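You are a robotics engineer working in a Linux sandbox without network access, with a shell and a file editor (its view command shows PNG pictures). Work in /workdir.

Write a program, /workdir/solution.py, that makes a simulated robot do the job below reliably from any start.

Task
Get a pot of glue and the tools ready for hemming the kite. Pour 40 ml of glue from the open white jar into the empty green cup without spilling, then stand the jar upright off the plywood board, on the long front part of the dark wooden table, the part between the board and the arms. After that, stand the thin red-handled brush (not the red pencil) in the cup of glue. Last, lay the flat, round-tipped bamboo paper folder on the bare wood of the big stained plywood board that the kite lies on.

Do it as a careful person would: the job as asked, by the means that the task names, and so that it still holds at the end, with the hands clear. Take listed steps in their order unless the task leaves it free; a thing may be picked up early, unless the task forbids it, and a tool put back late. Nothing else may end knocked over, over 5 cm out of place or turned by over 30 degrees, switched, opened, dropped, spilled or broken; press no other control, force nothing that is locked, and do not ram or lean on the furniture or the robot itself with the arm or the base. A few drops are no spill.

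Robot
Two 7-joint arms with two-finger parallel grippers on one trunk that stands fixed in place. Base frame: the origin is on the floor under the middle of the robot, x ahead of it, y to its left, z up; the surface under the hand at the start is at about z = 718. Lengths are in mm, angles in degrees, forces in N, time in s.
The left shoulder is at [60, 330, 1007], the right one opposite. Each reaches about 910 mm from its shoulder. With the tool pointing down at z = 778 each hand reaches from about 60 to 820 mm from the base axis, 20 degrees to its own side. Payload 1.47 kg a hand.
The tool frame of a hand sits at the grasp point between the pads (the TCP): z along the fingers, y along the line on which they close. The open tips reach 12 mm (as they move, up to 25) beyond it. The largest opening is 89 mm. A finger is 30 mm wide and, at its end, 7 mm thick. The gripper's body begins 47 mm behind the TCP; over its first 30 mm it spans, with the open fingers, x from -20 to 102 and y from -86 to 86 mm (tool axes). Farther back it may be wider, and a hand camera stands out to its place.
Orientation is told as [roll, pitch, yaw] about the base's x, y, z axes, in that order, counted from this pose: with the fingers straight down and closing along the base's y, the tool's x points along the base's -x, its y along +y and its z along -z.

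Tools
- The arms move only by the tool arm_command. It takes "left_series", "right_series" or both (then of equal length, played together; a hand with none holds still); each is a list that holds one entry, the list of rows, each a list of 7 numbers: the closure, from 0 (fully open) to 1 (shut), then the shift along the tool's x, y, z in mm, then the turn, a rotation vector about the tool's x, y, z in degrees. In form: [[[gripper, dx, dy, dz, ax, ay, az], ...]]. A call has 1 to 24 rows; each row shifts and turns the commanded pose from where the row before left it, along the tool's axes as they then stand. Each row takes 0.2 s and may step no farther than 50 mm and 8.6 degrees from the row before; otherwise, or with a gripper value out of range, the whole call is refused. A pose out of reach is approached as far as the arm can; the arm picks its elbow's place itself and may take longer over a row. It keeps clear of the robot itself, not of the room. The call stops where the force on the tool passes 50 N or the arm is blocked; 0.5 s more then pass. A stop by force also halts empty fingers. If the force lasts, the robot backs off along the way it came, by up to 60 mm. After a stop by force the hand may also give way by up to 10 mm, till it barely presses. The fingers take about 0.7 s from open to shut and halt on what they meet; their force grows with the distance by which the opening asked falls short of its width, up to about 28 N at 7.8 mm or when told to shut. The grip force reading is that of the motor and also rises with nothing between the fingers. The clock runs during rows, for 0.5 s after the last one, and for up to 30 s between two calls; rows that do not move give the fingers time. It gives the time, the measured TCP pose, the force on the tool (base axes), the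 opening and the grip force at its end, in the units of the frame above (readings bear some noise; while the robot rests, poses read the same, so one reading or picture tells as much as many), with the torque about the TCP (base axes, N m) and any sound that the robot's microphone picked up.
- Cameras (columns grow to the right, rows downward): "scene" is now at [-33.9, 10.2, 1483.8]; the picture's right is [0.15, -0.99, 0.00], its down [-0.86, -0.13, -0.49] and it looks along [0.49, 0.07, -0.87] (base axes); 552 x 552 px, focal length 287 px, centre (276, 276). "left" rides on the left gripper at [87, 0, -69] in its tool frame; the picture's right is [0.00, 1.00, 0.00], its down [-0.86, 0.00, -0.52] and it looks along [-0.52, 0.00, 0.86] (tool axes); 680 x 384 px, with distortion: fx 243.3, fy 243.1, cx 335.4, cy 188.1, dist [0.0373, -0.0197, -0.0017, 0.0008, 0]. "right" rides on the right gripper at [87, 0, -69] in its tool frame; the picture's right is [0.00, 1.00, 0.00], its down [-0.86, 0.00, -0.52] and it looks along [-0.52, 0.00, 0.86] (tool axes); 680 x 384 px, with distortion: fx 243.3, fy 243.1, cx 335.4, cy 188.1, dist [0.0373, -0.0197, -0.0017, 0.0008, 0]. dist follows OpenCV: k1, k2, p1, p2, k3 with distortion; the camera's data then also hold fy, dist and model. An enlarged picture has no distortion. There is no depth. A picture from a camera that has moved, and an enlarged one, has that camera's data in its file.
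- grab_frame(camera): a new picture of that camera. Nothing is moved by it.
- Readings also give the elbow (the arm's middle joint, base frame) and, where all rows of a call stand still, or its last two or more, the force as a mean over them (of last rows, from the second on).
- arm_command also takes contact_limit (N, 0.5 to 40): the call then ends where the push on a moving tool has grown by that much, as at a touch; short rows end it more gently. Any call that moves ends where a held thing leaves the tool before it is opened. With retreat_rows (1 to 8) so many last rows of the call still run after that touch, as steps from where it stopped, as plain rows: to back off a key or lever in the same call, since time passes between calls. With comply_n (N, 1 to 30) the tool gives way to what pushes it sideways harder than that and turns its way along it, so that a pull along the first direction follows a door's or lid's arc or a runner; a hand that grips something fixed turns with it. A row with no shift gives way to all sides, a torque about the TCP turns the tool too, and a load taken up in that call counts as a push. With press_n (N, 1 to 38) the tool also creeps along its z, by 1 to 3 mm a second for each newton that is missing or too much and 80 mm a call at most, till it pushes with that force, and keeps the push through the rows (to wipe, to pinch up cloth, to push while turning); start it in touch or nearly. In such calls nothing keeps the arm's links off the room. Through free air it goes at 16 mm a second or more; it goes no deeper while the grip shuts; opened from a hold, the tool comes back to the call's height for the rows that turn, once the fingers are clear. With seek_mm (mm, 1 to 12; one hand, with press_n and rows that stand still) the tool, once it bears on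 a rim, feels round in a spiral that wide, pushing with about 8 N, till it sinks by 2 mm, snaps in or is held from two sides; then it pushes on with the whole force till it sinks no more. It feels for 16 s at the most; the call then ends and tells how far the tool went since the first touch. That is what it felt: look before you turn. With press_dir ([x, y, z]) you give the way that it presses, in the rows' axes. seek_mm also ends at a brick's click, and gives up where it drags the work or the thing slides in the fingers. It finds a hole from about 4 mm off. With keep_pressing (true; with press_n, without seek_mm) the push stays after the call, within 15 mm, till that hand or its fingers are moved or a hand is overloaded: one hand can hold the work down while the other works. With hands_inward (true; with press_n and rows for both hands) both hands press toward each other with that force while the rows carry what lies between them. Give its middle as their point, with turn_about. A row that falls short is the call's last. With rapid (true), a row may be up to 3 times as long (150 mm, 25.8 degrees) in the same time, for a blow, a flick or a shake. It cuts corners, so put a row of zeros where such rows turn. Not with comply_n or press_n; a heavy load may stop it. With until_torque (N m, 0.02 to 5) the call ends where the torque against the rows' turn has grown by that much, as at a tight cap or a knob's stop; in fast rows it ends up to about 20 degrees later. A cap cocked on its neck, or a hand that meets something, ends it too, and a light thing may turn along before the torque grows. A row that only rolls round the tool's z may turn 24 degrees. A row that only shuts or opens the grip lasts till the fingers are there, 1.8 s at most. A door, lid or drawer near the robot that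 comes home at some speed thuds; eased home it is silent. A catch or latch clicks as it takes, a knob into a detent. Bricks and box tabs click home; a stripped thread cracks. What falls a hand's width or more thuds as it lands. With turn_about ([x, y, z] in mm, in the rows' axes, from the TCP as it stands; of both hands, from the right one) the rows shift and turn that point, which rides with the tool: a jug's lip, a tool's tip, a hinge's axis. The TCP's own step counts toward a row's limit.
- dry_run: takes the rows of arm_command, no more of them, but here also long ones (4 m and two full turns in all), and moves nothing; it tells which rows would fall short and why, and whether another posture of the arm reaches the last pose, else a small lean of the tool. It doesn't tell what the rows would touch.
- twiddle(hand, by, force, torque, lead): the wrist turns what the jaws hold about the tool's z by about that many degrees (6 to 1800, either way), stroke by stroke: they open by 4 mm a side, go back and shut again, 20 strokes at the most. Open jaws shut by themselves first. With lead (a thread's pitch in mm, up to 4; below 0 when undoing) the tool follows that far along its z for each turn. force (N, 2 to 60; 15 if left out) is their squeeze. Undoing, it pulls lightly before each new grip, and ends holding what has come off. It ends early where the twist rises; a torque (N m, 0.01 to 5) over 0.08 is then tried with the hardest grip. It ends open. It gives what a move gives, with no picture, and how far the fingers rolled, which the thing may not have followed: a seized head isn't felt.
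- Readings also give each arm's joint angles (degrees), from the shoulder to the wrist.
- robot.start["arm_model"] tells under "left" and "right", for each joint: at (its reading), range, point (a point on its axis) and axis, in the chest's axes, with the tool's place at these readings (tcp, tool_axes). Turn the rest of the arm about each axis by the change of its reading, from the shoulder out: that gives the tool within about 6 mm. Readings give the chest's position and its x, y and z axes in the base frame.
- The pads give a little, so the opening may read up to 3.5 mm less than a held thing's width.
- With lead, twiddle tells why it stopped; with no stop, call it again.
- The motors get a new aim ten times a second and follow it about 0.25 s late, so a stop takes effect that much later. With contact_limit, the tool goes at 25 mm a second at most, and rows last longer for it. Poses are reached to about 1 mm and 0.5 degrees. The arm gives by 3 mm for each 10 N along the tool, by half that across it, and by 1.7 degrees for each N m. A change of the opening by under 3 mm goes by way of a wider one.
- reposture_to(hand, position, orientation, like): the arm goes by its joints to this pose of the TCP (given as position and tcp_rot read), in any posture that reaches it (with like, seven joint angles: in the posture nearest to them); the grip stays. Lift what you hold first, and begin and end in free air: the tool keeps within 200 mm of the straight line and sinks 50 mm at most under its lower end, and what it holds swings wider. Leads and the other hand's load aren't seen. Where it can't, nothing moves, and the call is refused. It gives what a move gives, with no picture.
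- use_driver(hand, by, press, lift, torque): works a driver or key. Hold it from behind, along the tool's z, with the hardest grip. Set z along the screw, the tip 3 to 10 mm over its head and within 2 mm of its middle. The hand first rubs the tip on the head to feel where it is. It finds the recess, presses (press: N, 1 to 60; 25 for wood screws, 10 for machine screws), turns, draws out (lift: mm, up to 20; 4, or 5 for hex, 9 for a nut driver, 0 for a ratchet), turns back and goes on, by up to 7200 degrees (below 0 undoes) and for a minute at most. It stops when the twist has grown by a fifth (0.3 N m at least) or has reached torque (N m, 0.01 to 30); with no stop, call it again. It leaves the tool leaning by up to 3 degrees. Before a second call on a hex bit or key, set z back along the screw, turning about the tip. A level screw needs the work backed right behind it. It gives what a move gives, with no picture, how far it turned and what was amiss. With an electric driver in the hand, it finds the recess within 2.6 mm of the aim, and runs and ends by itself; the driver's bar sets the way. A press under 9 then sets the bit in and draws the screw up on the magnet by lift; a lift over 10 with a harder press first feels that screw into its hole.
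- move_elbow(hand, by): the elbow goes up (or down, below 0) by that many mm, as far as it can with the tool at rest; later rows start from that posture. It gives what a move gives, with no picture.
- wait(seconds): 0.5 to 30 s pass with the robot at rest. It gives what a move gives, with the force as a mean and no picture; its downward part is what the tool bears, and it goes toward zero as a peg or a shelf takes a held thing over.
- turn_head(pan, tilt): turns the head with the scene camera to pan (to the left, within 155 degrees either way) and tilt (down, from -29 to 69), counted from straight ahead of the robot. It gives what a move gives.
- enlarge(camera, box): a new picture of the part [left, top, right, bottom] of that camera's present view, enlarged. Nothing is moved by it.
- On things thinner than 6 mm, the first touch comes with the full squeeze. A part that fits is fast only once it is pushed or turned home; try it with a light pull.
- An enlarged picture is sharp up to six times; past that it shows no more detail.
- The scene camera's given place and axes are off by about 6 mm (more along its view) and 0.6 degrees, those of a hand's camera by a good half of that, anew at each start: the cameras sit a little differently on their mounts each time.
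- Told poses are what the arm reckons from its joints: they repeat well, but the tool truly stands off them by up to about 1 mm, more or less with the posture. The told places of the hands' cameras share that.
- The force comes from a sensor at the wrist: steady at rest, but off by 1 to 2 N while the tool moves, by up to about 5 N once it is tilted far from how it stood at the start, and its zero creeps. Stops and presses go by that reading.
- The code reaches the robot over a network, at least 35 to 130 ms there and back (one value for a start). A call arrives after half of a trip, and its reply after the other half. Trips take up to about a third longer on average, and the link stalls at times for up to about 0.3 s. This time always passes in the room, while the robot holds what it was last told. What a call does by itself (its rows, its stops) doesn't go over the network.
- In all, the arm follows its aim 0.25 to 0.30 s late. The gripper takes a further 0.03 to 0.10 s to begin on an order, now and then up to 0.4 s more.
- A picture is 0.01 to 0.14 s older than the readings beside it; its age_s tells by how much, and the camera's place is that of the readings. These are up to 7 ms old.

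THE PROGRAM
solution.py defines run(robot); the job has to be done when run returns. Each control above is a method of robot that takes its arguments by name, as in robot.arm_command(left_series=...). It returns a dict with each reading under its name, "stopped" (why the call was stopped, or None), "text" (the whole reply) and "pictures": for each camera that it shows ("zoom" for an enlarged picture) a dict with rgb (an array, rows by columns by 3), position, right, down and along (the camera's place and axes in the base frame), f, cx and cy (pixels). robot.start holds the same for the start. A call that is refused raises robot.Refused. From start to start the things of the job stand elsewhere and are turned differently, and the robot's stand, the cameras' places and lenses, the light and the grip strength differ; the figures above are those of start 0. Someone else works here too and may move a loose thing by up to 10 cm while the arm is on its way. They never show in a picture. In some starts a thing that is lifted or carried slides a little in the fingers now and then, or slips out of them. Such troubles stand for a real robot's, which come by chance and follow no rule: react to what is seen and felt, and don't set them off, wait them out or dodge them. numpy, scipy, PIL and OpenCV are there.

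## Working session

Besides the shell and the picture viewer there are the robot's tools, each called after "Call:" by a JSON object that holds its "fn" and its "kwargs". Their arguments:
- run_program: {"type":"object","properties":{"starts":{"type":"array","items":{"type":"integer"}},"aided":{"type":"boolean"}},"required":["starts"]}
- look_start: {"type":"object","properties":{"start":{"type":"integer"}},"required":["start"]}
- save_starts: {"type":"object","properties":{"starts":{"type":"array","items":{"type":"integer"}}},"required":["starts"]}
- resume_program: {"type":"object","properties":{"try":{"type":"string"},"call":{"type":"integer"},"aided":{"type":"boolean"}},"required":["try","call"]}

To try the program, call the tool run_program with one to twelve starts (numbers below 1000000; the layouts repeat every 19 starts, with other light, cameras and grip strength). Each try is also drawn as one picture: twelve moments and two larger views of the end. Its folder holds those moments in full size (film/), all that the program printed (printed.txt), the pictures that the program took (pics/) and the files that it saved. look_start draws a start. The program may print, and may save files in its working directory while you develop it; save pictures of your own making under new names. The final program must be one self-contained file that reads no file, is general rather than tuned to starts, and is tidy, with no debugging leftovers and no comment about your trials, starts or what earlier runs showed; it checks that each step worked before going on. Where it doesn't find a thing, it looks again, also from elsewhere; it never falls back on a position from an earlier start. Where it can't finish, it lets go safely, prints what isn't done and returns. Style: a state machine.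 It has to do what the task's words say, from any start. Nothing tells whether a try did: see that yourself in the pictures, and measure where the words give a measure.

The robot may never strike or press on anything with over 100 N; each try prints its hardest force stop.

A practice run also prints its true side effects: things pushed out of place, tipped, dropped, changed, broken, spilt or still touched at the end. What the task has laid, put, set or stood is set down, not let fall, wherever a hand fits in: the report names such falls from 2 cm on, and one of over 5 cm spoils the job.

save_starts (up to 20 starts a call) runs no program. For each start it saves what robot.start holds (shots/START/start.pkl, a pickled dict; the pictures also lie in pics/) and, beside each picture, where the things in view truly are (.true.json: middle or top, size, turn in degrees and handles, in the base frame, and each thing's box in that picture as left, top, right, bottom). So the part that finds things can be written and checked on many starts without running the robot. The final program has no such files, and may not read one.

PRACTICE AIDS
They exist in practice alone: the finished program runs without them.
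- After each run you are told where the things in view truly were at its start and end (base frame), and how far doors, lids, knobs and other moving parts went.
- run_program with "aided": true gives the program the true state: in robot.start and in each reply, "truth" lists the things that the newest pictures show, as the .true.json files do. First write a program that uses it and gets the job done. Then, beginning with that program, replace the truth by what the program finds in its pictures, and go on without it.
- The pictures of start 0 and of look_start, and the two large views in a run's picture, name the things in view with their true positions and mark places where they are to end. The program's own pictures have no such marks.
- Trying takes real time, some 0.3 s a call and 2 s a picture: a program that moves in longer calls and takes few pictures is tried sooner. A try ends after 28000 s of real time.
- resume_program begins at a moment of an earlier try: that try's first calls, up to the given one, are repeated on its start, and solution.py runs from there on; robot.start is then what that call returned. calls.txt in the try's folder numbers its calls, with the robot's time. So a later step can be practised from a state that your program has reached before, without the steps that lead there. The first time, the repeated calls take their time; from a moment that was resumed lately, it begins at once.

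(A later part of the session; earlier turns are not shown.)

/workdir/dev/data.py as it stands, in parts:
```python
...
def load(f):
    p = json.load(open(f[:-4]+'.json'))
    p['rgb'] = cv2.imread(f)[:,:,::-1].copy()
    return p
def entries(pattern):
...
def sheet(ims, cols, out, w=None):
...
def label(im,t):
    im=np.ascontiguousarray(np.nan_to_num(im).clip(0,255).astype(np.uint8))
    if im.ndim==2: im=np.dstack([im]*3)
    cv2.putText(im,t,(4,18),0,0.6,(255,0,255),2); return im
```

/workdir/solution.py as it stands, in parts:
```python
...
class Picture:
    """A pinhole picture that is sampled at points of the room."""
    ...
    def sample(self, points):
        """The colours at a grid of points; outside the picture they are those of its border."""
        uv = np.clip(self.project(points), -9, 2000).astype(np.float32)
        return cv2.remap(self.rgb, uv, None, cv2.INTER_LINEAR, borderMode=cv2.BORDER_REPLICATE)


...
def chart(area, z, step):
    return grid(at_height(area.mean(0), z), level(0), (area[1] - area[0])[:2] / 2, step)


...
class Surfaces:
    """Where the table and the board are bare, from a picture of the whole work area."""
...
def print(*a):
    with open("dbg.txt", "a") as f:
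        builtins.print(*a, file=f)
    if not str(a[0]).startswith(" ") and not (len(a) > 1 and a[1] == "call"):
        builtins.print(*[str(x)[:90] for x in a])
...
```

Call:
{"fn": "run_program", "kwargs": {"starts": [110,111,112,113,114,115,116,117,118,126,127,128]}}

```text
start 110: the program ran to its end; ended at 181 s after 150 calls; force stops 0; side effects: none; picture: runs/026_start110/film.png
truly, at the start (base frame, mm): glue jar middle [817.0, -54.0, 766.0], turned -58.0 degrees; rinse cup middle [555.0, -23.0, 761.0], turned 66.0 degrees; bench front leaf top [375.0, 47.0, 718.0], turned -90.0 degrees; glue brush middle [682.0, 33.0, 723.0], turned -80.0 degrees; bamboo paper folder middle [280.0, -97.0, 721.0], turned 22.0 degrees; plywood work board top [910.0, -230.0, 720.0], turned -90.0 degrees; paper offcut middle [552.0, -270.0, 719.0], its own corners [[532.0, -257.0, 723.0], [535.0, -294.0, 719.0], [567.0, -305.0, 718.0], [568.0, -246.0, 718.0]], 100% lying open; paper offcut middle [522.0, -303.0, 719.0], its own corners [[500.0, -273.0, 718.0], [469.0, -296.0, 718.0], [558.0, -336.0, 718.0], [555.0, -303.0, 718.0]], 100% lying open; paper offcut middle [490.0, -337.0, 720.0], its own corners [[468.0, -298.0, 718.0], [478.0, -350.0, 722.0], [507.0, -380.0, 718.0], [499.0, -276.0, 718.0]], 100% lying open; paper offcut middle [547.0, -364.0, 720.0], its own corners [[542.0, -339.0, 718.0], [533.0, -380.0, 718.0], [558.0, -373.0, 720.0], [559.0, -353.0, 718.0]], 100% lying open; paper offcut middle [523.0, -385.0, 720.0], its own corners [[502.0, -377.0, 719.0], [507.0, -387.0, 719.0], [545.0, -400.0, 718.0], [531.0, -378.0, 718.0]], 100% lying open; paper offcut middle [485.0, -408.0, 720.0], its own corners [[449.0, -394.0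, 718.0], [460.0, -420.0, 718.0], [494.0, -423.0, 721.0], [518.0, -395.0, 718.0]], 100% lying open; line spool middle [505.0, -478.0, 738.0], turned -70.0 degrees; paper scrap middle [713.0, -117.0, 721.0], its own corners [[700.0, -113.0, 720.0], [715.0, -130.0, 720.0], [724.0, -124.0, 720.0], [712.0, -103.0, 720.0]], 100% lying open; small open bag middle [505.0, -478.0, 734.0]
truly, at the end (base frame, mm): glue jar middle [386.0, 156.0, 764.0], turned -13.0 degrees; rinse cup middle [555.0, -23.0, 761.0], turned 66.0 degrees; bench front leaf top [375.0, 47.0, 718.0], turned -90.0 degrees; glue brush middle [574.0, -7.0, 793.0], turned -136.0 degrees; bamboo paper folder middle [673.0, -216.0, 723.0], turned 90.0 degrees; plywood work board top [910.0, -230.0, 720.0], turned -90.0 degrees; clothes peg middle [495.0, 590.0, 723.0], turned -70.0 degrees; thread spool middle [485.0, 520.0, 739.0], turned -90.0 degrees; clothes peg middle [570.0, 600.0, 723.0], turned -20.0 degrees; line spool middle [505.0, -478.0, 738.0], turned -70.0 degrees; small open bag middle [505.0, -478.0, 734.0]; pencil middle [630.0, 540.0, 722.0], turned -2.0 degrees
All done; the level of the glue in the cup reads 44 ml.
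END t 177.8

start 111: the program ran to its end; ended at 206 s after 176 calls; force stops 0; side effects: none; picture: runs/026_start111/film.png
truly, at the start (base frame, mm): glue jar middle [725.0, -66.0, 766.0], turned 5.0 degrees; rinse cup middle [330.0, -37.0, 761.0], turned -4.0 degrees; bench front leaf top [375.0, -3.0, 718.0], turned -90.0 degrees; glue brush middle [718.0, -416.0, 724.0], turned 93.0 degrees; bamboo paper folder middle [334.0, -262.0, 721.0], turned -159.0 degrees; plywood work board top [910.0, -280.0, 720.0], turned -90.0 degrees; paper offcut middle [485.0, -458.0, 720.0], its own corners [[449.0, -444.0, 718.0], [460.0, -470.0, 718.0], [494.0, -473.0, 721.0], [518.0, -445.0, 718.0]], 100% lying open; line spool middle [505.0, -528.0, 738.0], turned -70.0 degrees; paper offcut middle [490.0, -387.0, 720.0], its own corners [[468.0, -348.0, 718.0], [478.0, -400.0, 722.0], [507.0, -430.0, 718.0], [499.0, -326.0, 718.0]], 100% lying open; paper offcut middle [523.0, -435.0, 720.0], its own corners [[502.0, -427.0, 719.0], [507.0, -437.0, 719.0], [545.0, -450.0, 718.0], [531.0, -428.0, 718.0]], 100% lying open; small open bag middle [505.0, -528.0, 734.0]; paper offcut middle [547.0, -414.0, 720.0], its own corners [[542.0, -389.0, 718.0], [533.0, -430.0, 718.0], [558.0, -423.0, 720.0], [559.0, -403.0, 718.0]], 100% lying open; paper offcut middle [522.0, -353.0, 719.0], its own corners [[500.0, -323.0, 718.0], [469.0, -346.0, 718.0], [558.0, -386.0, 718.0], [555.0, -353.0, 718.0]], 100% lying open; paper offcut middle [552.0, -320.0, 719.0], its own corners [[532.0, -307.0, 723.0], [535.0, -344.0, 719.0], [567.0, -355.0, 718.0], [568.0, -296.0, 718.0]], 100% lying open; paper strip middle [682.0, -600.0, 720.0], its own corners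 [[598.0, -582.0, 720.0], [601.0, -607.0, 720.0], [770.0, -611.0, 720.0], [763.0, -590.0, 720.0]], 100% lying open
truly, at the end (base frame, mm): glue jar middle [255.0, 224.0, 764.0], turned 99.0 degrees; rinse cup middle [330.0, -37.0, 761.0], turned -4.0 degrees; bench front leaf top [375.0, -3.0, 718.0], turned -90.0 degrees; glue brush middle [320.0, -15.0, 794.0], turned -65.0 degrees; bamboo paper folder middle [653.0, -143.0, 723.0], turned -90.0 degrees; plywood work board top [910.0, -280.0, 720.0], turned -90.0 degrees; line spool middle [505.0, -528.0, 738.0], turned -70.0 degrees; small open bag middle [505.0, -528.0, 734.0]; clothes peg middle [495.0, 540.0, 723.0], turned -70.0 degrees; thread spool middle [485.0, 470.0, 739.0], turned -90.0 degrees; clothes peg middle [570.0, 550.0, 723.0], turned -20.0 degrees; paper offcut middle [485.0, -458.0, 720.0], its own corners [[449.0, -444.0, 718.0], [460.0, -470.0, 718.0], [494.0, -473.0, 721.0], [518.0, -445.0, 718.0]], 100% lying open; paper offcut middle [523.0, -436.0, 720.0], its own corners [[502.0, -427.0, 719.0], [507.0, -437.0, 719.0], [545.0, -449.0, 718.0], [531.0, -428.0, 718.0]], 100% lying open
BRING_BRUSH: the right arm was stopped: stopped in row 11 (right hand): the held thing lef
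All done; the level of the glue in the cup reads 37 ml.
END t 203.3

start 112: the program ran to its end; ended at 361 s after 300 calls; force stops 0; side effects: none; picture: runs/026_start112/film.png
truly, at the start (base frame, mm): glue jar middle [710.0, -26.0, 766.0], turned 178.0 degrees; rinse cup middle [492.0, 14.0, 761.0], turned 155.0 degrees; bench front leaf top [375.0, 48.0, 718.0], turned -90.0 degrees; glue brush middle [630.0, -94.0, 723.0], turned 103.0 degrees; bamboo paper folder middle [338.0, -137.0, 721.0], turned 117.0 degrees; plywood work board top [910.0, -230.0, 720.0], turned -90.0 degrees
truly, at the end (base frame, mm): glue jar middle [354.0, 217.0, 764.0], turned -150.0 degrees; rinse cup middle [494.0, 7.0, 761.0], turned 152.0 degrees; bench front leaf top [375.0, 48.0, 718.0], turned -90.0 degrees; glue brush middle [487.0, 30.0, 793.0], turned -70.0 degrees; bamboo paper folder middle [673.0, -246.0, 723.0], turned 90.0 degrees; plywood work board top [910.0, -230.0, 720.0], turned -90.0 degrees; clothes peg middle [495.0, 590.0, 723.0], turned -70.0 degrees; thread spool middle [485.0, 520.0, 739.0], turned -90.0 degrees; clothes peg middle [570.0, 600.0, 723.0], turned -20.0 degrees; line spool middle [505.0, -478.0, 738.0], turned -70.0 degrees; small open bag middle [505.0, -478.0, 734.0]; pencil middle [630.0, 540.0, 722.0], turned -2.0 degrees
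STAND_BRUSH: the right arm was stopped: stopped in row 16 (right hand): the force on the t
STAND_BRUSH: the right arm was stopped: stopped in row 16 (right hand): the force on the t
STAND_BRUSH: the right arm was stopped: stopped in row 16 (right hand): the force on the t
STAND_BRUSH: the right arm was stopped: stopped in row 16 (right hand): the force on the t
STAND_BRUSH: the right arm was stopped: stopped in row 16 (right hand): the force on the t
STAND_BRUSH: the right arm was stopped: stopped in row 16 (right hand): the force on the t
STAND_BRUSH: the right arm was stopped: stopped in row 16 (right hand): the force on the t
STAND_BRUSH: the right arm was stopped: stopped in row 16 (right hand): the force on the t
All done; the level of the glue in the cup reads 43 ml.
END t 358.9

start 113: the program ran to its end; ended at 170 s after 155 calls; force stops 0; side effects: none; picture: runs/026_start113/film.png
truly, at the start (base frame, mm): glue jar middle [740.0, 35.0, 766.0], turned 17.0 degrees; rinse cup middle [369.0, 70.0, 761.0], turned 175.0 degrees; bench front leaf top [375.0, 98.0, 718.0], turned -90.0 degrees; glue brush middle [657.0, 13.0, 723.0], turned 92.0 degrees; bamboo paper folder middle [494.0, -64.0, 721.0], turned 86.0 degrees; plywood work board top [910.0, -180.0, 720.0], turned -90.0 degrees; paper offcut middle [490.0, -287.0, 720.0], its own corners [[468.0, -248.0, 718.0], [478.0, -300.0, 722.0], [507.0, -330.0, 718.0], [499.0, -226.0, 718.0]], 100% lying open
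truly, at the end (base frame, mm): glue jar middle [420.0, 253.0, 764.0], turned 92.0 degrees; rinse cup middle [370.0, 69.0, 761.0], turned 175.0 degrees; bench front leaf top [375.0, 98.0, 718.0], turned -90.0 degrees; glue brush middle [356.0, 90.0, 793.0], turned -57.0 degrees; bamboo paper folder middle [673.0, -177.0, 723.0], turned 90.0 degrees; plywood work board top [910.0, -180.0, 720.0], turned -90.0 degrees; thread spool middle [485.0, 570.0, 739.0], turned -90.0 degrees; clothes peg middle [495.0, 640.0, 723.0], turned -70.0 degrees; clothes peg middle [570.0, 650.0, 723.0], turned -20.0 degrees; pencil middle [630.0, 590.0, 722.0], turned -2.0 degrees; line spool middle [505.0, -428.0, 738.0], turned -70.0 degrees; small open bag middle [505.0, -428.0, 734.0]
All done; the level of the glue in the cup reads 44 ml.
END t 167.6

start 114: the program ran to its end; ended at 160 s after 159 calls; force stops 0; side effects: none; picture: runs/026_start114/film.png
truly, at the start (base frame, mm): glue jar middle [719.0, 20.0, 766.0], turned 116.0 degrees; rinse cup middle [528.0, 60.0, 761.0], turned 35.0 degrees; bench front leaf top [375.0, 98.0, 718.0], turned -90.0 degrees; glue brush middle [677.0, -249.0, 723.0], turned -84.0 degrees; bamboo paper folder middle [488.0, -126.0, 721.0], turned -5.0 degrees; plywood work board top [910.0, -180.0, 720.0], turned -90.0 degrees; paper offcut middle [490.0, -287.0, 720.0], its own corners [[468.0, -248.0, 718.0], [478.0, -300.0, 722.0], [507.0, -330.0, 718.0], [499.0, -226.0, 718.0]], 100% lying open; paper offcut middle [522.0, -253.0, 719.0], its own corners [[500.0, -223.0, 718.0], [469.0, -245.0, 718.0], [558.0, -286.0, 718.0], [555.0, -253.0, 718.0]], 100% lying open; paper offcut middle [552.0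, -220.0, 719.0], its own corners [[532.0, -207.0, 723.0], [535.0, -244.0, 719.0], [567.0, -255.0, 718.0], [568.0, -195.0, 718.0]], 100% lying open
truly, at the end (base frame, mm): glue jar middle [386.0, 256.0, 764.0], turned 144.0 degrees; rinse cup middle [528.0, 60.0, 761.0], turned 35.0 degrees; bench front leaf top [375.0, 98.0, 718.0], turned -90.0 degrees; glue brush middle [518.0, 83.0, 793.0], turned -69.0 degrees; bamboo paper folder middle [672.0, -204.0, 723.0], turned -90.0 degrees; plywood work board top [910.0, -180.0, 720.0], turned -90.0 degrees; thread spool middle [485.0, 570.0, 739.0], turned -90.0 degrees; clothes peg middle [495.0, 640.0, 723.0], turned -70.0 degrees; clothes peg middle [570.0, 650.0, 723.0], turned -20.0 degrees; pencil middle [630.0, 590.0, 722.0], turned -2.0 degrees; line spool middle [505.0, -428.0, 738.0], turned -70.0 degrees; small open bag middle [505.0, -428.0, 734.0]
All done; the level of the glue in the cup reads 39 ml.
END t 157.4

start 115: the program ran to its end; ended at 167 s after 152 calls; force stops 0; side effects: none; picture: runs/026_start115/film.png
truly, at the start (base frame, mm): glue jar middle [721.0, -94.0, 766.0], turned -94.0 degrees; rinse cup middle [510.0, -57.0, 761.0], turned 20.0 degrees; bench front leaf top [375.0, -3.0, 718.0], turned -90.0 degrees; glue brush middle [627.0, -349.0, 723.0], turned 93.0 degrees; bamboo paper folder middle [341.0, -164.0, 721.0], turned -176.0 degrees; plywood work board top [910.0, -280.0, 720.0], turned -90.0 degrees
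truly, at the end (base frame, mm): glue jar middle [322.0, 125.0, 764.0], turned -45.0 degrees; rinse cup middle [510.0, -57.0, 761.0], turned 20.0 degrees; bench front leaf top [375.0, -3.0, 718.0], turned -90.0 degrees; glue brush middle [507.0, -33.0, 793.0], turned -80.0 degrees; bamboo paper folder middle [672.0, -285.0, 723.0], turned -90.0 degrees; plywood work board top [910.0, -280.0, 720.0], turned -90.0 degrees; line spool middle [505.0, -528.0, 738.0], turned -70.0 degrees; small open bag middle [505.0, -528.0, 734.0]; clothes peg middle [495.0, 540.0, 723.0], turned -70.0 degrees; thread spool middle [485.0, 470.0, 739.0], turned -90.0 degrees; clothes peg middle [570.0, 550.0, 723.0], turned -20.0 degrees; paper offcut middle [485.0, -458.0, 720.0], its own corners [[449.0, -444.0, 718.0], [460.0, -470.0, 718.0], [494.0, -473.0, 721.0], [518.0, -445.0, 718.0]], 100% lying open; paper offcut middle [523.0, -435.0, 720.0], its own corners [[502.0, -427.0, 719.0], [507.0, -437.0, 719.0], [545.0, -450.0, 718.0], [531.0, -428.0, 718.0]], 100% lying open
All done; the level of the glue in the cup reads 40 ml.
END t 163.6

start 116: the program ran to its end; ended at 175 s after 151 calls; force stops 0; side effects: none; picture: runs/026_start116/film.png
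truly, at the start (base frame, mm): glue jar middle [728.0, -95.0, 766.0], turned 167.0 degrees; rinse cup middle [564.0, -68.0, 761.0], turned -145.0 degrees; bench front leaf top [375.0, -3.0, 718.0], turned -90.0 degrees; glue brush middle [694.0, -446.0, 723.0], turned 90.0 degrees; bamboo paper folder middle [465.0, -119.0, 721.0], turned -82.0 degrees; plywood work board top [910.0, -280.0, 720.0], turned -90.0 degrees
truly, at the end (base frame, mm): glue jar middle [418.0, 128.0, 764.0], turned -151.0 degrees; rinse cup middle [564.0, -68.0, 761.0], turned -145.0 degrees; bench front leaf top [375.0, -3.0, 718.0], turned -90.0 degrees; glue brush middle [575.0, -46.0, 793.0], turned -114.0 degrees; bamboo paper folder middle [673.0, -277.0, 723.0], turned -90.0 degrees; plywood work board top [910.0, -280.0, 720.0], turned -90.0 degrees; line spool middle [505.0, -528.0, 738.0], turned -70.0 degrees; small open bag middle [505.0, -528.0, 734.0]; clothes peg middle [495.0, 540.0, 723.0], turned -70.0 degrees; thread spool middle [485.0, 470.0, 739.0], turned -90.0 degrees; clothes peg middle [570.0, 550.0, 723.0], turned -20.0 degrees; paper offcut middle [485.0, -458.0, 720.0], its own corners [[449.0, -444.0, 718.0], [460.0, -470.0, 718.0], [494.0, -473.0, 721.0], [518.0, -445.0, 718.0]], 100% lying open; paper offcut middle [523.0, -435.0, 720.0], its own corners [[502.0, -427.0, 719.0], [507.0, -437.0, 719.0], [545.0, -450.0, 718.0], [531.0, -428.0, 718.0]], 100% lying open
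All done; the level of the glue in the cup reads 45 ml.
END t 172.2

start 117: the program ran to its end; ended at 291 s after 263 calls; force stops 0; side effects: none; picture: runs/026_start117/film.png
truly, at the start (base frame, mm): glue jar middle [808.0, 20.0, 766.0], turned 102.0 degrees; rinse cup middle [417.0, 80.0, 761.0], turned 58.0 degrees; bench front leaf top [375.0, 98.0, 718.0], turned -90.0 degrees; glue brush middle [661.0, -213.0, 723.0], turned 78.0 degrees; bamboo paper folder middle [511.0, 93.0, 721.0], turned -101.0 degrees; plywood work board top [910.0, -180.0, 720.0], turned -90.0 degrees; paper offcut middle [490.0, -287.0, 720.0], its own corners [[468.0, -248.0, 718.0], [478.0, -300.0, 722.0], [507.0, -330.0, 718.0], [499.0, -226.0, 718.0]], 100% lying open; paper offcut middle [522.0, -253.0, 719.0], its own corners [[500.0, -223.0, 718.0], [469.0, -245.0, 718.0], [558.0, -286.0, 718.0], [555.0, -253.0, 718.0]], 100% lying open
truly, at the end (base frame, mm): glue jar middle [292.0, -223.0, 764.0], turned 27.0 degrees; rinse cup middle [417.0, 80.0, 761.0], turned 58.0 degrees; bench front leaf top [375.0, 98.0, 718.0], turned -90.0 degrees; glue brush middle [395.0, 91.0, 794.0], turned -31.0 degrees; bamboo paper folder middle [694.0, -202.0, 723.0], turned -120.0 degrees; plywood work board top [910.0, -180.0, 720.0], turned -90.0 degrees; thread spool middle [485.0, 570.0, 739.0], turned -90.0 degrees; clothes peg middle [495.0, 640.0, 723.0], turned -70.0 degrees; clothes peg middle [570.0, 650.0, 723.0], turned -20.0 degrees; pencil middle [630.0, 590.0, 722.0], turned -2.0 degrees; line spool middle [505.0, -428.0, 738.0], turned -70.0 degrees; small open bag middle [505.0, -428.0, 734.0]
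TAKE_JAR: the jar does not show where it was
TAKE_JAR: the jar does not show where it was
TAKE_JAR: the jar does not show where it was
BRING_BRUSH: the right arm was stopped: stopped in row 22 (right hand): the held thing lef
TAKE_FOLDER: the fingers did not close on the folder
All done; the level of the glue in the cup reads 44 ml.
END t 288.3

start 118: the program ran to its end; ended at 198 s after 192 calls; force stops 0; side effects: none; picture: runs/026_start118/film.png
truly, at the start (base frame, mm): glue jar middle [703.0, -32.0, 766.0], turned 21.0 degrees; rinse cup middle [528.0, 18.0, 761.0], turned -101.0 degrees; bench front leaf top [375.0, 47.0, 718.0], turned -90.0 degrees; glue brush middle [673.0, -248.0, 723.0], turned -85.0 degrees; bamboo paper folder middle [378.0, -330.0, 721.0], turned -99.0 degrees; plywood work board top [910.0, -230.0, 720.0], turned -90.0 degrees; paper offcut middle [490.0, -337.0, 720.0], its own corners [[468.0, -298.0, 718.0], [478.0, -350.0, 722.0], [507.0, -380.0, 718.0], [499.0, -276.0, 718.0]], 100% lying open; paper offcut middle [522.0, -303.0, 719.0], its own corners [[500.0, -273.0, 718.0], [469.0, -296.0, 718.0], [558.0, -336.0, 718.0], [555.0, -303.0, 718.0]], 100% lying open; paper offcut middle [552.0, -270.0, 719.0], its own corners [[532.0, -257.0, 723.0], [535.0, -294.0, 719.0], [567.0, -305.0, 718.0], [568.0, -246.0, 718.0]], 100% lying open; paper offcut middle [485.0, -408.0, 720.0], its own corners [[449.0, -394.0, 718.0], [460.0, -420.0, 718.0], [494.0, -423.0, 721.0], [518.0, -395.0, 718.0]], 100% lying open; paper offcut middle [523.0, -385.0, 720.0], its own corners [[502.0, -377.0, 719.0], [507.0, -387.0, 719.0], [545.0, -400.0, 718.0], [531.0, -378.0, 718.0]], 100% lying open; paper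 offcut middle [547.0, -364.0, 720.0], its own corners [[542.0, -339.0, 718.0], [533.0, -380.0, 718.0], [558.0, -373.0, 720.0], [559.0, -353.0, 718.0]], 100% lying open; line spool middle [505.0, -478.0, 738.0], turned -70.0 degrees; small open bag middle [505.0, -478.0, 734.0]
truly, at the end (base frame, mm): glue jar middle [387.0, 216.0, 764.0], turned 47.0 degrees; rinse cup middle [528.0, 18.0, 761.0], turned -101.0 degrees; bench front leaf top [375.0, 47.0, 718.0], turned -90.0 degrees; glue brush middle [522.0, 42.0, 793.0], turned -74.0 degrees; bamboo paper folder middle [690.0, -27.0, 723.0], turned -120.0 degrees; plywood work board top [910.0, -230.0, 720.0], turned -90.0 degrees; clothes peg middle [495.0, 590.0, 723.0], turned -70.0 degrees; thread spool middle [485.0, 520.0, 739.0], turned -90.0 degrees; clothes peg middle [570.0, 600.0, 723.0], turned -20.0 degrees; line spool middle [505.0, -478.0, 738.0], turned -70.0 degrees; small open bag middle [505.0, -478.0, 734.0]; pencil middle [630.0, 540.0, 722.0], turned -2.0 degrees
TAKE_BRUSH: the brush has moved
All done; the level of the glue in the cup reads 53 ml.
END t 195.4

start 126: the program ran to its end; ended at 172 s after 152 calls; force stops 0; side effects: none; picture: runs/026_start126/film.png
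truly, at the start (base frame, mm): glue jar middle [659.0, -72.0, 766.0], turned 4.0 degrees; rinse cup middle [546.0, -3.0, 761.0], turned 172.0 degrees; bench front leaf top [375.0, 47.0, 718.0], turned -90.0 degrees; glue brush middle [645.0, -303.0, 723.0], turned 79.0 degrees; bamboo paper folder middle [438.0, -130.0, 721.0], turned 151.0 degrees; plywood work board top [910.0, -230.0, 720.0], turned -90.0 degrees; paper offcut middle [490.0, -337.0, 720.0], its own corners [[468.0, -298.0, 718.0], [478.0, -350.0, 722.0], [507.0, -380.0, 718.0], [499.0, -276.0, 718.0]], 100% lying open; paper offcut middle [485.0, -408.0, 720.0], its own corners [[449.0, -394.0, 718.0], [460.0, -420.0, 718.0], [494.0, -423.0, 721.0], [518.0, -395.0, 718.0]], 100% lying open; paper offcut middle [522.0, -303.0, 719.0], its own corners [[500.0, -273.0, 718.0], [469.0, -296.0, 718.0], [558.0, -336.0, 718.0], [555.0, -303.0, 718.0]], 100% lying open; paper offcut middle [523.0, -385.0, 720.0], its own corners [[502.0, -377.0, 719.0], [507.0, -387.0, 719.0], [545.0, -400.0, 718.0], [531.0, -378.0, 718.0]], 100% lying open; paper offcut middle [547.0, -364.0, 720.0], its own corners [[542.0, -339.0, 718.0], [533.0, -380.0, 718.0], [558.0, -373.0, 720.0], [559.0, -353.0, 718.0]], 100% lying open; line spool middle [505.0, -478.0, 738.0], turned -70.0 degrees; paper offcut middle [552.0, -270.0, 719.0], its own corners [[532.0, -257.0, 723.0], [535.0, -294.0, 719.0], [567.0, -305.0, 718.0], [568.0, -246.0, 718.0]], 100% lying open; small open bag middle [505.0, -478.0, 734.0]
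truly, at the end (base frame, mm): glue jar middle [354.0, 160.0, 764.0], turned 50.0 degrees; rinse cup middle [546.0, -3.0, 761.0], turned 172.0 degrees; bench front leaf top [375.0, 47.0, 718.0], turned -90.0 degrees; glue brush middle [541.0, 21.0, 794.0], turned -74.0 degrees; bamboo paper folder middle [675.0, -242.0, 723.0], turned 90.0 degrees; plywood work board top [910.0, -230.0, 720.0], turned -90.0 degrees; clothes peg middle [495.0, 590.0, 723.0], turned -70.0 degrees; thread spool middle [485.0, 520.0, 739.0], turned -90.0 degrees; clothes peg middle [570.0, 600.0, 723.0], turned -20.0 degrees; line spool middle [505.0, -478.0, 738.0], turned -70.0 degrees; small open bag middle [505.0, -478.0, 734.0]; pencil middle [630.0, 540.0, 722.0], turned -2.0 degrees
All done; the level of the glue in the cup reads 42 ml.
END t 168.9

start 127: the program ran to its end; ended at 250 s after 220 calls; force stops 0; side effects: glue brush on the floor; picture: runs/026_start127/film.png
truly, at the start (base frame, mm): glue jar middle [817.0, -54.0, 766.0], turned -58.0 degrees; rinse cup middle [519.0, -26.0, 761.0], turned 38.0 degrees; bench front leaf top [375.0, 47.0, 718.0], turned -90.0 degrees; glue brush middle [636.0, -218.0, 723.0], turned -79.0 degrees; bamboo paper folder middle [344.0, -85.0, 721.0], turned 57.0 degrees; plywood work board top [910.0, -230.0, 720.0], turned -90.0 degrees; paper offcut middle [490.0, -337.0, 720.0], its own corners [[468.0, -298.0, 718.0], [478.0, -350.0, 722.0], [507.0, -380.0, 718.0], [499.0, -276.0, 718.0]], 100% lying open; paper offcut middle [522.0, -303.0, 719.0], its own corners [[500.0, -273.0, 718.0], [469.0, -296.0, 718.0], [558.0, -336.0, 718.0], [555.0, -303.0, 718.0]], 100% lying open; paper offcut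 middle [552.0, -270.0, 719.0], its own corners [[532.0, -257.0, 723.0], [535.0, -294.0, 719.0], [567.0, -305.0, 718.0], [568.0, -246.0, 718.0]], 100% lying open; paper offcut middle [485.0, -408.0, 720.0], its own corners [[449.0, -394.0, 718.0], [460.0, -420.0, 718.0], [494.0, -423.0, 721.0], [518.0, -395.0, 718.0]], 100% lying open; paper offcut middle [523.0, -385.0, 720.0], its own corners [[502.0, -377.0, 719.0], [507.0, -387.0, 719.0], [545.0, -400.0, 718.0], [531.0, -378.0, 718.0]], 100% lying open; paper offcut middle [547.0, -364.0, 720.0], its own corners [[542.0, -339.0, 718.0], [533.0, -380.0, 718.0], [558.0, -373.0, 720.0], [559.0, -353.0, 718.0]], 100% lying open; line spool middle [505.0, -478.0, 738.0], turned -70.0 degrees; small open bag middle [505.0, -478.0, 734.0]
truly, at the end (base frame, mm): glue jar middle [322.0, 154.0, 764.0], turned 1.0 degrees; rinse cup middle [519.0, -26.0, 761.0], turned 38.0 degrees; bench front leaf top [375.0, 47.0, 718.0], turned -90.0 degrees; glue brush middle [485.0, -289.0, 3.0], turned 123.0 degrees; bamboo paper folder middle [344.0, -85.0, 721.0], turned 57.0 degrees; plywood work board top [910.0, -230.0, 720.0], turned -90.0 degrees; clothes peg middle [495.0, 590.0, 723.0], turned -70.0 degrees; thread spool middle [485.0, 520.0, 739.0], turned -90.0 degrees; clothes peg middle [570.0, 600.0, 723.0], turned -20.0 degrees; line spool middle [505.0, -478.0, 738.0], turned -70.0 degrees; small open bag middle [505.0, -478.0, 734.0]; pencil middle [630.0, 540.0, 722.0], turned -2.0 degrees
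TAKE_BRUSH: the brush has moved
BRING_BRUSH: the right arm was stopped: stopped in row 14 (right hand): the held thing lef
SURVEY: the brush was not found
SURVEY: the brush was not found
SURVEY: the brush was not found
Not done: stand the brush in the cup; lay the folder on the board
END t 250.0

start 128: the program ran to its end; ended at 176 s after 159 calls; force stops 0; side effects: none; picture: runs/026_start128/film.png
truly, at the start (base frame, mm): glue jar middle [750.0, -33.0, 766.0], turned 152.0 degrees; rinse cup middle [325.0, -9.0, 761.0], turned 15.0 degrees; bench front leaf top [375.0, 47.0, 718.0], turned -90.0 degrees; glue brush middle [626.0, -157.0, 723.0], turned 81.0 degrees; bamboo paper folder middle [230.0, -267.0, 721.0], turned 78.0 degrees; plywood work board top [910.0, -230.0, 720.0], turned -90.0 degrees; paper offcut middle [490.0, -337.0, 720.0], its own corners [[468.0, -298.0, 718.0], [478.0, -350.0, 722.0], [507.0, -380.0, 718.0], [499.0, -276.0, 718.0]], 100% lying open; paper offcut middle [522.0, -303.0, 719.0], its own corners [[500.0, -273.0, 718.0], [469.0, -296.0, 718.0], [558.0, -336.0, 718.0], [555.0, -303.0, 718.0]], 100% lying open
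truly, at the end (base frame, mm): glue jar middle [291.0, 222.0, 764.0], turned -119.0 degrees; rinse cup middle [325.0, -9.0, 761.0], turned 15.0 degrees; bench front leaf top [375.0, 47.0, 718.0], turned -90.0 degrees; glue brush middle [314.0, 13.0, 793.0], turned -60.0 degrees; bamboo paper folder middle [694.0, -18.0, 723.0], turned -120.0 degrees; plywood work board top [910.0, -230.0, 720.0], turned -90.0 degrees; clothes peg middle [495.0, 590.0, 723.0], turned -70.0 degrees; thread spool middle [485.0, 520.0, 739.0], turned -90.0 degrees; clothes peg middle [570.0, 600.0, 723.0], turned -20.0 degrees; line spool middle [505.0, -478.0, 738.0], turned -70.0 degrees; small open bag middle [505.0, -478.0, 734.0]; pencil middle [630.0, 540.0, 722.0], turned -2.0 degrees
All done; the level of the glue in the cup reads 43 ml.
END t 174.3
```

```bash
cd /workdir; for s in 110 111 112 113 114 115 116 117 118 126 127 128; do echo $s $(grep "   level" runs/026_start$s/dbg.txt | awk '{printf "%s:%s ", $5, $9}') $(grep "lens err" runs/026_start$s/dbg.txt); done; echo; grep -E "^   jar|^CHECK|^BRING_JAR" runs/026_start118/dbg.txt | cut -c1-50 | paste -sd' ' | tr -s ' '; echo; grep -A9 -m2 "^STAND_BRUSH call" runs/026_start112/dbg.txt | cut -c1-170; grep "^   brush\|   stop" runs/026_start112/dbg.txt | tail -8 | cut -c1-30,105-170; echo; head -32 runs/026_start117/dbg.txt | cut -c1-120; echo; grep -A22 "^TAKE_BRUSH call" runs/026_start127/dbg.txt | cut -c1-170 | head -40
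```

```text
110 62.0:0.0 78.5:0.0 81.0:0.0 83.5:0.0 86.4:0.0 88.6:0.0 91.1:0.0 93.9:14.0 93.9:24.3 93.9:31.2 93.5:33.6 62.1:43.5 lens error [-0.2 0. -5.3] -1.7
111 62.1:0.0 78.5:0.0 81.0:0.0 83.4:0.0 86.2:0.0 88.7:0.0 91.2:3.4 93.9:14.8 93.8:22.1 93.9:27.4 93.9:29.9 61.7:36.7 lens error [-0.7 0. 5.7] -0.5
112 61.7:0.2 78.5:0.0 81.0:0.0 83.6:0.0 86.2:0.0 88.5:0.0 91.4:0.0 94.0:0.0 93.6:0.6 94.0:6.7 94.0:12.5 93.3:29.3 93.6:30.7 94.1:37.2 62.1:43.3 lens error [ 1.5 0. -1.7] -1.7
113 61.8:0.0 78.6:0.0 81.2:0.0 83.4:0.0 86.1:0.0 88.8:0.0 91.1:0.0 93.9:3.1 93.5:11.2 94.0:24.7 94.0:29.1 94.0:37.8 93.3:28.2 62.3:43.7 lens error [ 0.7 0. -6.9] -0.2
114 61.8:0.0 78.2:0.1 81.3:0.0 83.5:7.2 86.1:7.4 88.7:13.6 91.4:18.2 93.7:26.7 93.7:30.4 94.0:31.7 93.7:37.7 93.7:38.5 93.7:38.2 94.0:39.3 62.3:39.2 lens error [-0.6 -0. -0.3] 1.7
115 62.1:0.0 78.2:0.0 81.3:0.0 83.7:0.0 85.9:7.1 84.2:7.1 95.0:11.2 94.1:17.3 93.9:21.1 93.9:26.9 93.5:28.2 94.0:34.0 61.7:39.5 lens error [ 0.2 0. -5.5] -1.7
116 62.2:0.2 78.5:0.0 81.1:0.0 83.7:0.0 86.0:0.0 88.7:0.0 91.3:0.0 93.4:0.0 94.1:8.5 93.8:25.9 93.9:35.7 61.9:44.8 lens error [ 2.6 0. -1.6] -1.7
117 61.9:0.2 78.5:0.0 80.9:0.0 83.7:0.0 86.3:0.0 88.5:0.0 91.2:0.0 94.0:0.0 94.0:0.0 93.8:3.5 93.5:3.3 94.0:16.9 93.8:15.9 93.6:21.0 94.1:33.7 61.8:44.4 lens error [ 2.6 -0. -8.5] 0.5
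118 61.9:0.0 78.5:0.0 81.0:0.0 83.7:0.0 86.0:0.0 88.6:76.9 61.9:21.3 78.6:20.2 81.8:21.6 85.4:18.3 88.5:19.4 92.1:19.4 95.6:24.5 98.9:33.0 98.8:37.7 98.8:43.3 98.5:48.8 62.2:53.2 lens error [ 0.7 -0. -0.8] 0.5
126 61.8:0.0 78.5:0.0 80.9:0.0 83.9:4.9 85.8:0.0 89.1:0.0 91.2:7.8 93.9:12.8 93.5:26.8 94.0:30.4 94.0:36.6 93.6:38.9 62.1:42.1 lens error [ 2.5 -0. -5.5] 1.2
127 62.4:0.0 78.5:0.0 80.7:5.4 83.9:7.3 86.0:11.6 88.7:14.0 91.6:20.8 93.7:22.3 93.7:23.6 93.7:24.1 93.7:27.7 94.2:36.4 61.9:39.7 lens error [0.5 0. 1.3] -1.7
128 62.1:0.8 78.3:0.0 81.1:0.0 83.5:0.8 86.3:0.2 88.9:0.7 91.2:3.6 93.7:0.0 93.7:5.2 94.1:10.2 93.8:23.7 93.8:23.6 93.8:28.0 93.5:35.7 62.0:43.0 lens error [ 1.1 -0. -2.6] 0.5

 jar 20 ([51.7, -0.5, -21.4], 22) None BRING_JAR call 22 t 29.0 cpu 4 right [10, 48, 8, 9 jar 23 ([50.4, 1.7, -20.9], 22) None jar 26 ([50.5, 0.0, -20.4], 22) None jar 31 ([48.6, 0.0, -21.1], 24) None jar 36 ([49.1, 0.0, -21.3], 24) None jar 39 ([48.6, 0.0, -21.1], 24) None jar 42 ([48.3, 0.5, -20.5], 23) None jar 45 ([47.7, -0.5, -20.7], 24) None jar 48 ([48.1, -0.5, -20.9], 24) None CHECK_LEVEL call 49 t 46.0 cpu 6 right [59, 34, -2 jar 55 ([48.0, -0.5, -21.4], 24) None jar 58 ([48.0, 0.5, -21.4], 24) None jar 61 ([48.0, -0.5, -21.4], 24) None jar 64 ([48.4, 0.0, -21.6], 24) None jar 67 ([47.5, -0.5, -21.2], 24) None jar 70 ([48.1, 0.0, -20.9], 24) None jar 73 ([48.0, 0.0, -21.4], 24) None jar 76 ([48.0, 0.0, -21.4], 24) None jar 79 ([48.1, 0.0, -20.9], 24) None jar 82 ([47.7, -0.5, -20.7], 24) None CHECK_LEVEL call 83 t 69.3 cpu 8 right [64, 38, -2 jar 89 ([51.3, 1.0, -21.2], 22) None jar 92 ([51.0, 1.0, -20.6], 22) None

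STAND_BRUSH call 117 t 113.9 cpu 11 right [-32, 48, 56, 91, 0, 69, -106] w 6.8
   brush 118 [-137.4    0.    23.1] 0.3
   brush 120 [-136.2    0.    24.3] 0.8
   stop 121 arm_command stopped in row 16 (right hand): the force on the tool changed by as much as [475.1, 39.0, 861.5] [-0.2, 0.5, 1.7]
STAND_BRUSH: the right arm was stopped: stopped in row 16 (right hand): the force on the tool changed by as much as was asked; the commanded pose now lies on the row's li
RECOVER call 121 t 122.3 cpu 11 right [-28, 58, 62, 104, 17, 55, -111] w 6.8
   glimpse 126 cup [490.5  16.1]
BRING_BRUSH call 126 t 126.0 cpu 11 right [-59, 45, 71, 107, 17, 81, -114] w 6.8
   brush 127 [-136.4    0.    23.1] 0.3
   confirm 130 cup [490.9  16.5]
--
STAND_BRUSH call 131 t 131.7 cpu 11 right [-46, 38, 64, 113, 8, 52, -100] w 6.8
   brush 132 [-136.4    0.    23.1] 0.3
   brush 134 [-135.5    0.    22.5] 0.0
   stop 135 arm_command stopped in row 16 (right hand): the force on the tool changed by as much as [483.6, 39.6, 862.2] [-0.2, -0.1, 1.1]
STAND_BRUSH: the right arm was stopped: stopped in row 16 (right hand): the force on the tool changed by as much as was asked; the commanded pose now lies on the row's li
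RECOVER call 135 t 140.2 cpu 11 right [-35, 57, 67, 116, 23, 37, -110] w 6.8
   glimpse 140 cup [490.6  15.5]
BRING_BRUSH call 140 t 143.9 cpu 11 right [-71, 46, 79, 119, 20, 66, -110] w 6.8
   brush 141 [-136.5    0.    22.5] -0.0
   confirm 144 cup [490.4  15.7]
   brush 244 [-136.7    0.    
   brush 246 [-135.6    0.    
   stop 247 arm_command stoppe.0, 36.2, 861.2] [-0.5, 0.2, 1.3]
   brush 253 [-136.8    0.    
   brush 258 [-136.7    0.    
   brush 260 [-135.6    0.    
   stop 281 arm_command stoppe.7, -133.2, 740.6] [-0.1, -0.6, 0.1]
   stop 288 arm_command stoppe.6, -240.7, 745.4] [0.1, -0.5, 0.5]

SURVEY call 0 t 0.0 cpu 1 right [64, -31, -25, 117, -13, 92, -138] w 88.8
   glimpse 6 cup [414.   88.9]
   glimpse 7 jar [804.7  25. ]
   glimpse 8 folder [504.9  99.1]
TAKE_JAR call 8 t 7.3 cpu 4 right [-37, 0, -8, 98, 0, 82, -45] w 88.8
   confirm 11 jar [806.2  19.9]
   confirm 15 jar [803.9  16.6]
TAKE_JAR: the jar does not show where it was
RECOVER call 17 t 19.3 cpu 4 right [10, 63, 9, 70, 100, 39, -132] w 88.8
SURVEY call 19 t 22.8 cpu 4 right [0, 18, 11, 114, 98, 44, -129] w 88.8
   glimpse 24 cup [413.9  88.9]
   glimpse 25 jar [804.7  25. ]
   glimpse 26 folder [504.9  99.1]
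TAKE_JAR call 26 t 27.3 cpu 7 right [-36, 1, -9, 98, 0, 82, -45] w 88.8
   confirm 29 jar [806.3  20.4]
   confirm 34 jar [803.2  17.2]
TAKE_JAR: the jar does not show where it was
RECOVER call 36 t 40.7 cpu 7 right [18, 58, 4, 78, 130, 30, -147] w 88.8
SURVEY call 38 t 44.2 cpu 7 right [13, 14, 5, 118, 123, 29, -139] w 88.8
   glimpse 43 cup [413.9  88.9]
   glimpse 44 jar [804.7  25. ]
   glimpse 45 folder [504.9  99.1]
TAKE_JAR call 45 t 49.1 cpu 9 right [-27, 0, -18, 98, 0, 82, -45] w 88.8
   confirm 48 jar [806.6  22.1]
TAKE_JAR: the jar does not show where it was
RECOVER call 52 t 64.8 cpu 13 right [39, 56, -6, 81, -111, 38, 139] w 88.8
SURVEY call 54 t 68.0 cpu 13 right [44, 17, -5, 116, -104, 41, 130] w 88.8
   glimpse 59 cup [413.9  88.9]
   glimpse 60 jar [804.6  25. ]
   glimpse 61 folder [504.9  99.1]
TAKE_JAR call 61 t 73.2 cpu 16 right [-31, 0, -14, 98, 0, 82, -45] w 88.8
   confirm 64 jar [810.5  17.5]

TAKE_BRUSH call 90 t 83.3 cpu 9 right [-21, 0, -24, 98, 0, 82, -45] w 88.8
   confirm 93 brush [ 635.7 -211.5]
TAKE_BRUSH: the brush has moved
RECOVER call 97 t 93.9 cpu 9 right [15, 36, 2, 98, -2, 47, -82] w 37.9
SURVEY call 99 t 97.0 cpu 9 right [14, 24, 4, 86, -2, 70, -83] w 37.9
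   glimpse 104 cup [521.8 -24.7]
   glimpse 105 jar [324.6 155.1]
   glimpse 107 brush [ 643.5 -150.3]
   glimpse 108 folder [346.3 -82.9]
TAKE_BRUSH call 108 t 100.1 cpu 12 right [-38, 0, -7, 98, 0, 82, -45] w 37.9
   confirm 111 brush [ 639.9 -145.9]
   confirm 115 brush [ 639.  -147.1]
   stop 117 arm_command stopped in row 12 (right hand): the force on the tool changed by as much as [629.7, -97.3, 745.0] [0.0, -0.1, 0.4]
BRING_BRUSH call 121 t 118.2 cpu 12 right [20, 40, 3, 90, -2, 50, -78] w 6.8
   brush 122 [-140.3    0.    23.7] 0.5
   stop 124 arm_command stopped in row 14 (right hand): the held thing left the tool; the commanded [562.6, -196.7, 819.2] [0.6, -0.7, 0.9]
    124 heard: thud
BRING_BRUSH: the right arm was stopped: stopped in row 14 (right hand): the held thing left the tool; the commanded pose is now the measured one
RECOVER call 124 t 121.7 cpu 13 right [2, 21, 10, 116, 12, 44, -101] w 0.0
SURVEY call 126 t 124.5 cpu 13 right [0, 10, 10, 107, 11, 64, -98] w 0.0
   glimpse 131 cup [521.8 -24.7]
   glimpse 132 jar [324.5 155. ]
   glimpse 133 brush None
SURVEY: the brush was not found
RECOVER call 158 t 166.9 cpu 14 right [-39, 0, -6, 98, 0, 81, -45] w 0.0
SURVEY call 158 t 166.9 cpu 14 right [-39, 0, -6, 98, 0, 81, -45] w 0.0
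   glimpse 162 cup [521.8 -24.7]
   glimpse 163 jar [324.6 155.1]
   glimpse 164 brush None
SURVEY: the brush was not found
RECOVER call 189 t 208.7 cpu 15 right [-42, 0, -3, 98, 0, 82, -45] w 0.0
SURVEY call 189 t 208.7 cpu 15 right [-42, 0, -3, 98, 0, 82, -45] w 0.0
```

```bash
cd /workdir && python3 - <<'E'
import sys; sys.path.insert(0,'/workdir/dev'); sys.path.insert(0,'/workdir')
from data import *
import solution as S
ims=[]
for e in entries('026_start117'):
    if e['state']=='TAKE_JAR' and e['n'] in (15,17,34,36,52):
        f=e['finds'][0]; print(e['n'],f[0],f[2] and np.round(f[2]).tolist(), np.round(e['p']))
        ims.append(label(cv2.imread(e['file'])[:,:,::-1],str(e['n'])))
e=[e for e in entries('026_start127') if e['state']=='SURVEY' and e['k']==1][1]
P=S.Picture(load(e['file'])); U=S.Surfaces(P)
rgb=P.sample(S.chart(S.WORK_AREA,719,1.5))[::-1,::-1]
m=np.dstack([U.table*255,U.board*255,U.black*255]).astype(np.uint8)[::-1,::-1]
m=cv2.resize(m,rgb.shape[1::-1],interpolation=cv2.INTER_NEAREST)
rgb=np.ascontiguousarray(rgb*1.4)
for x in (555,600): cv2.line(rgb,(0,int((960-x)/1.5)),(700,int((960-x)/1.5)),(255,0,255),1)
sheet(ims[:5],3,'pics/m.png',1500); sheet([rgb,m],2,'pics/m2.png')
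E
grep -h "held thing left" runs/0*/dbg.txt | grep "   stop" | wc -l; for f in runs/0*/dbg.txt; do grep -B6 "   stop.*held thing left" $f | awk -v f=$(echo $f | cut -d/ -f2) '/call/{s=$1} /held thing left/{print f, s, $6, $7, $(NF-5), $(NF-4), $(NF-3)}'; done
```

```text
15 jar [804.0, 17.0, 719.0] [767. -48. 789.]
17 jar None [780. -25. 775.]
34 jar [803.0, 17.0, 719.0] [752. -35. 787.]
36 jar None [769. -17. 777.]
52 jar None [728.  29. 788.]
18
010_start30 LAY_FOLDER hand): the [[3.5, 1.4, -1.4],
010_start36 TAKE_JAR row 5 [[-0.1, -0.1, 0.1],
014_start14 BRING_BRUSH row 24 [488.1, -190.5, 787.3]
014_start25 SET_JAR_DOWN row 9 [412.2, 59.8, 911.1]
014_start30 BRING_BRUSH row 24 [572.7, -267.7, 787.5]
014_start36 BRING_BRUSH row 16 [535.1, -132.1, 861.3]
014_start36 LAY_FOLDER row 7 [418.1, -165.2, 785.7]
015_start0 BRING_BRUSH row 8 [665.6, -9.9, 788.0]
015_start25 TAKE_BRUSH row 2 [670.3, -28.2, 777.4]
015_start25 BRING_BRUSH row 11 [688.8, 50.3, 789.9]
015_start3 BRING_BRUSH row 8 [638.8, -229.8, 788.8]
016_start0 BRING_BRUSH row 9 [606.4, -142.6, 788.0]
016_start25 RECOVER row 2 [675.0, -282.7, 760.1]
016_start3 TAKE_BRUSH row 2 [650.2, -259.8, 780.3]
016_start3 PUT_BACK row 1 [650.9, -261.6, 784.0]
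026_start111 BRING_BRUSH row 11 [647.2, -405.5, 789.4]
026_start117 BRING_BRUSH row 22 [619.0, -152.7, 789.2]
026_start127 BRING_BRUSH row 14 [562.6, -196.7, 819.2]
```

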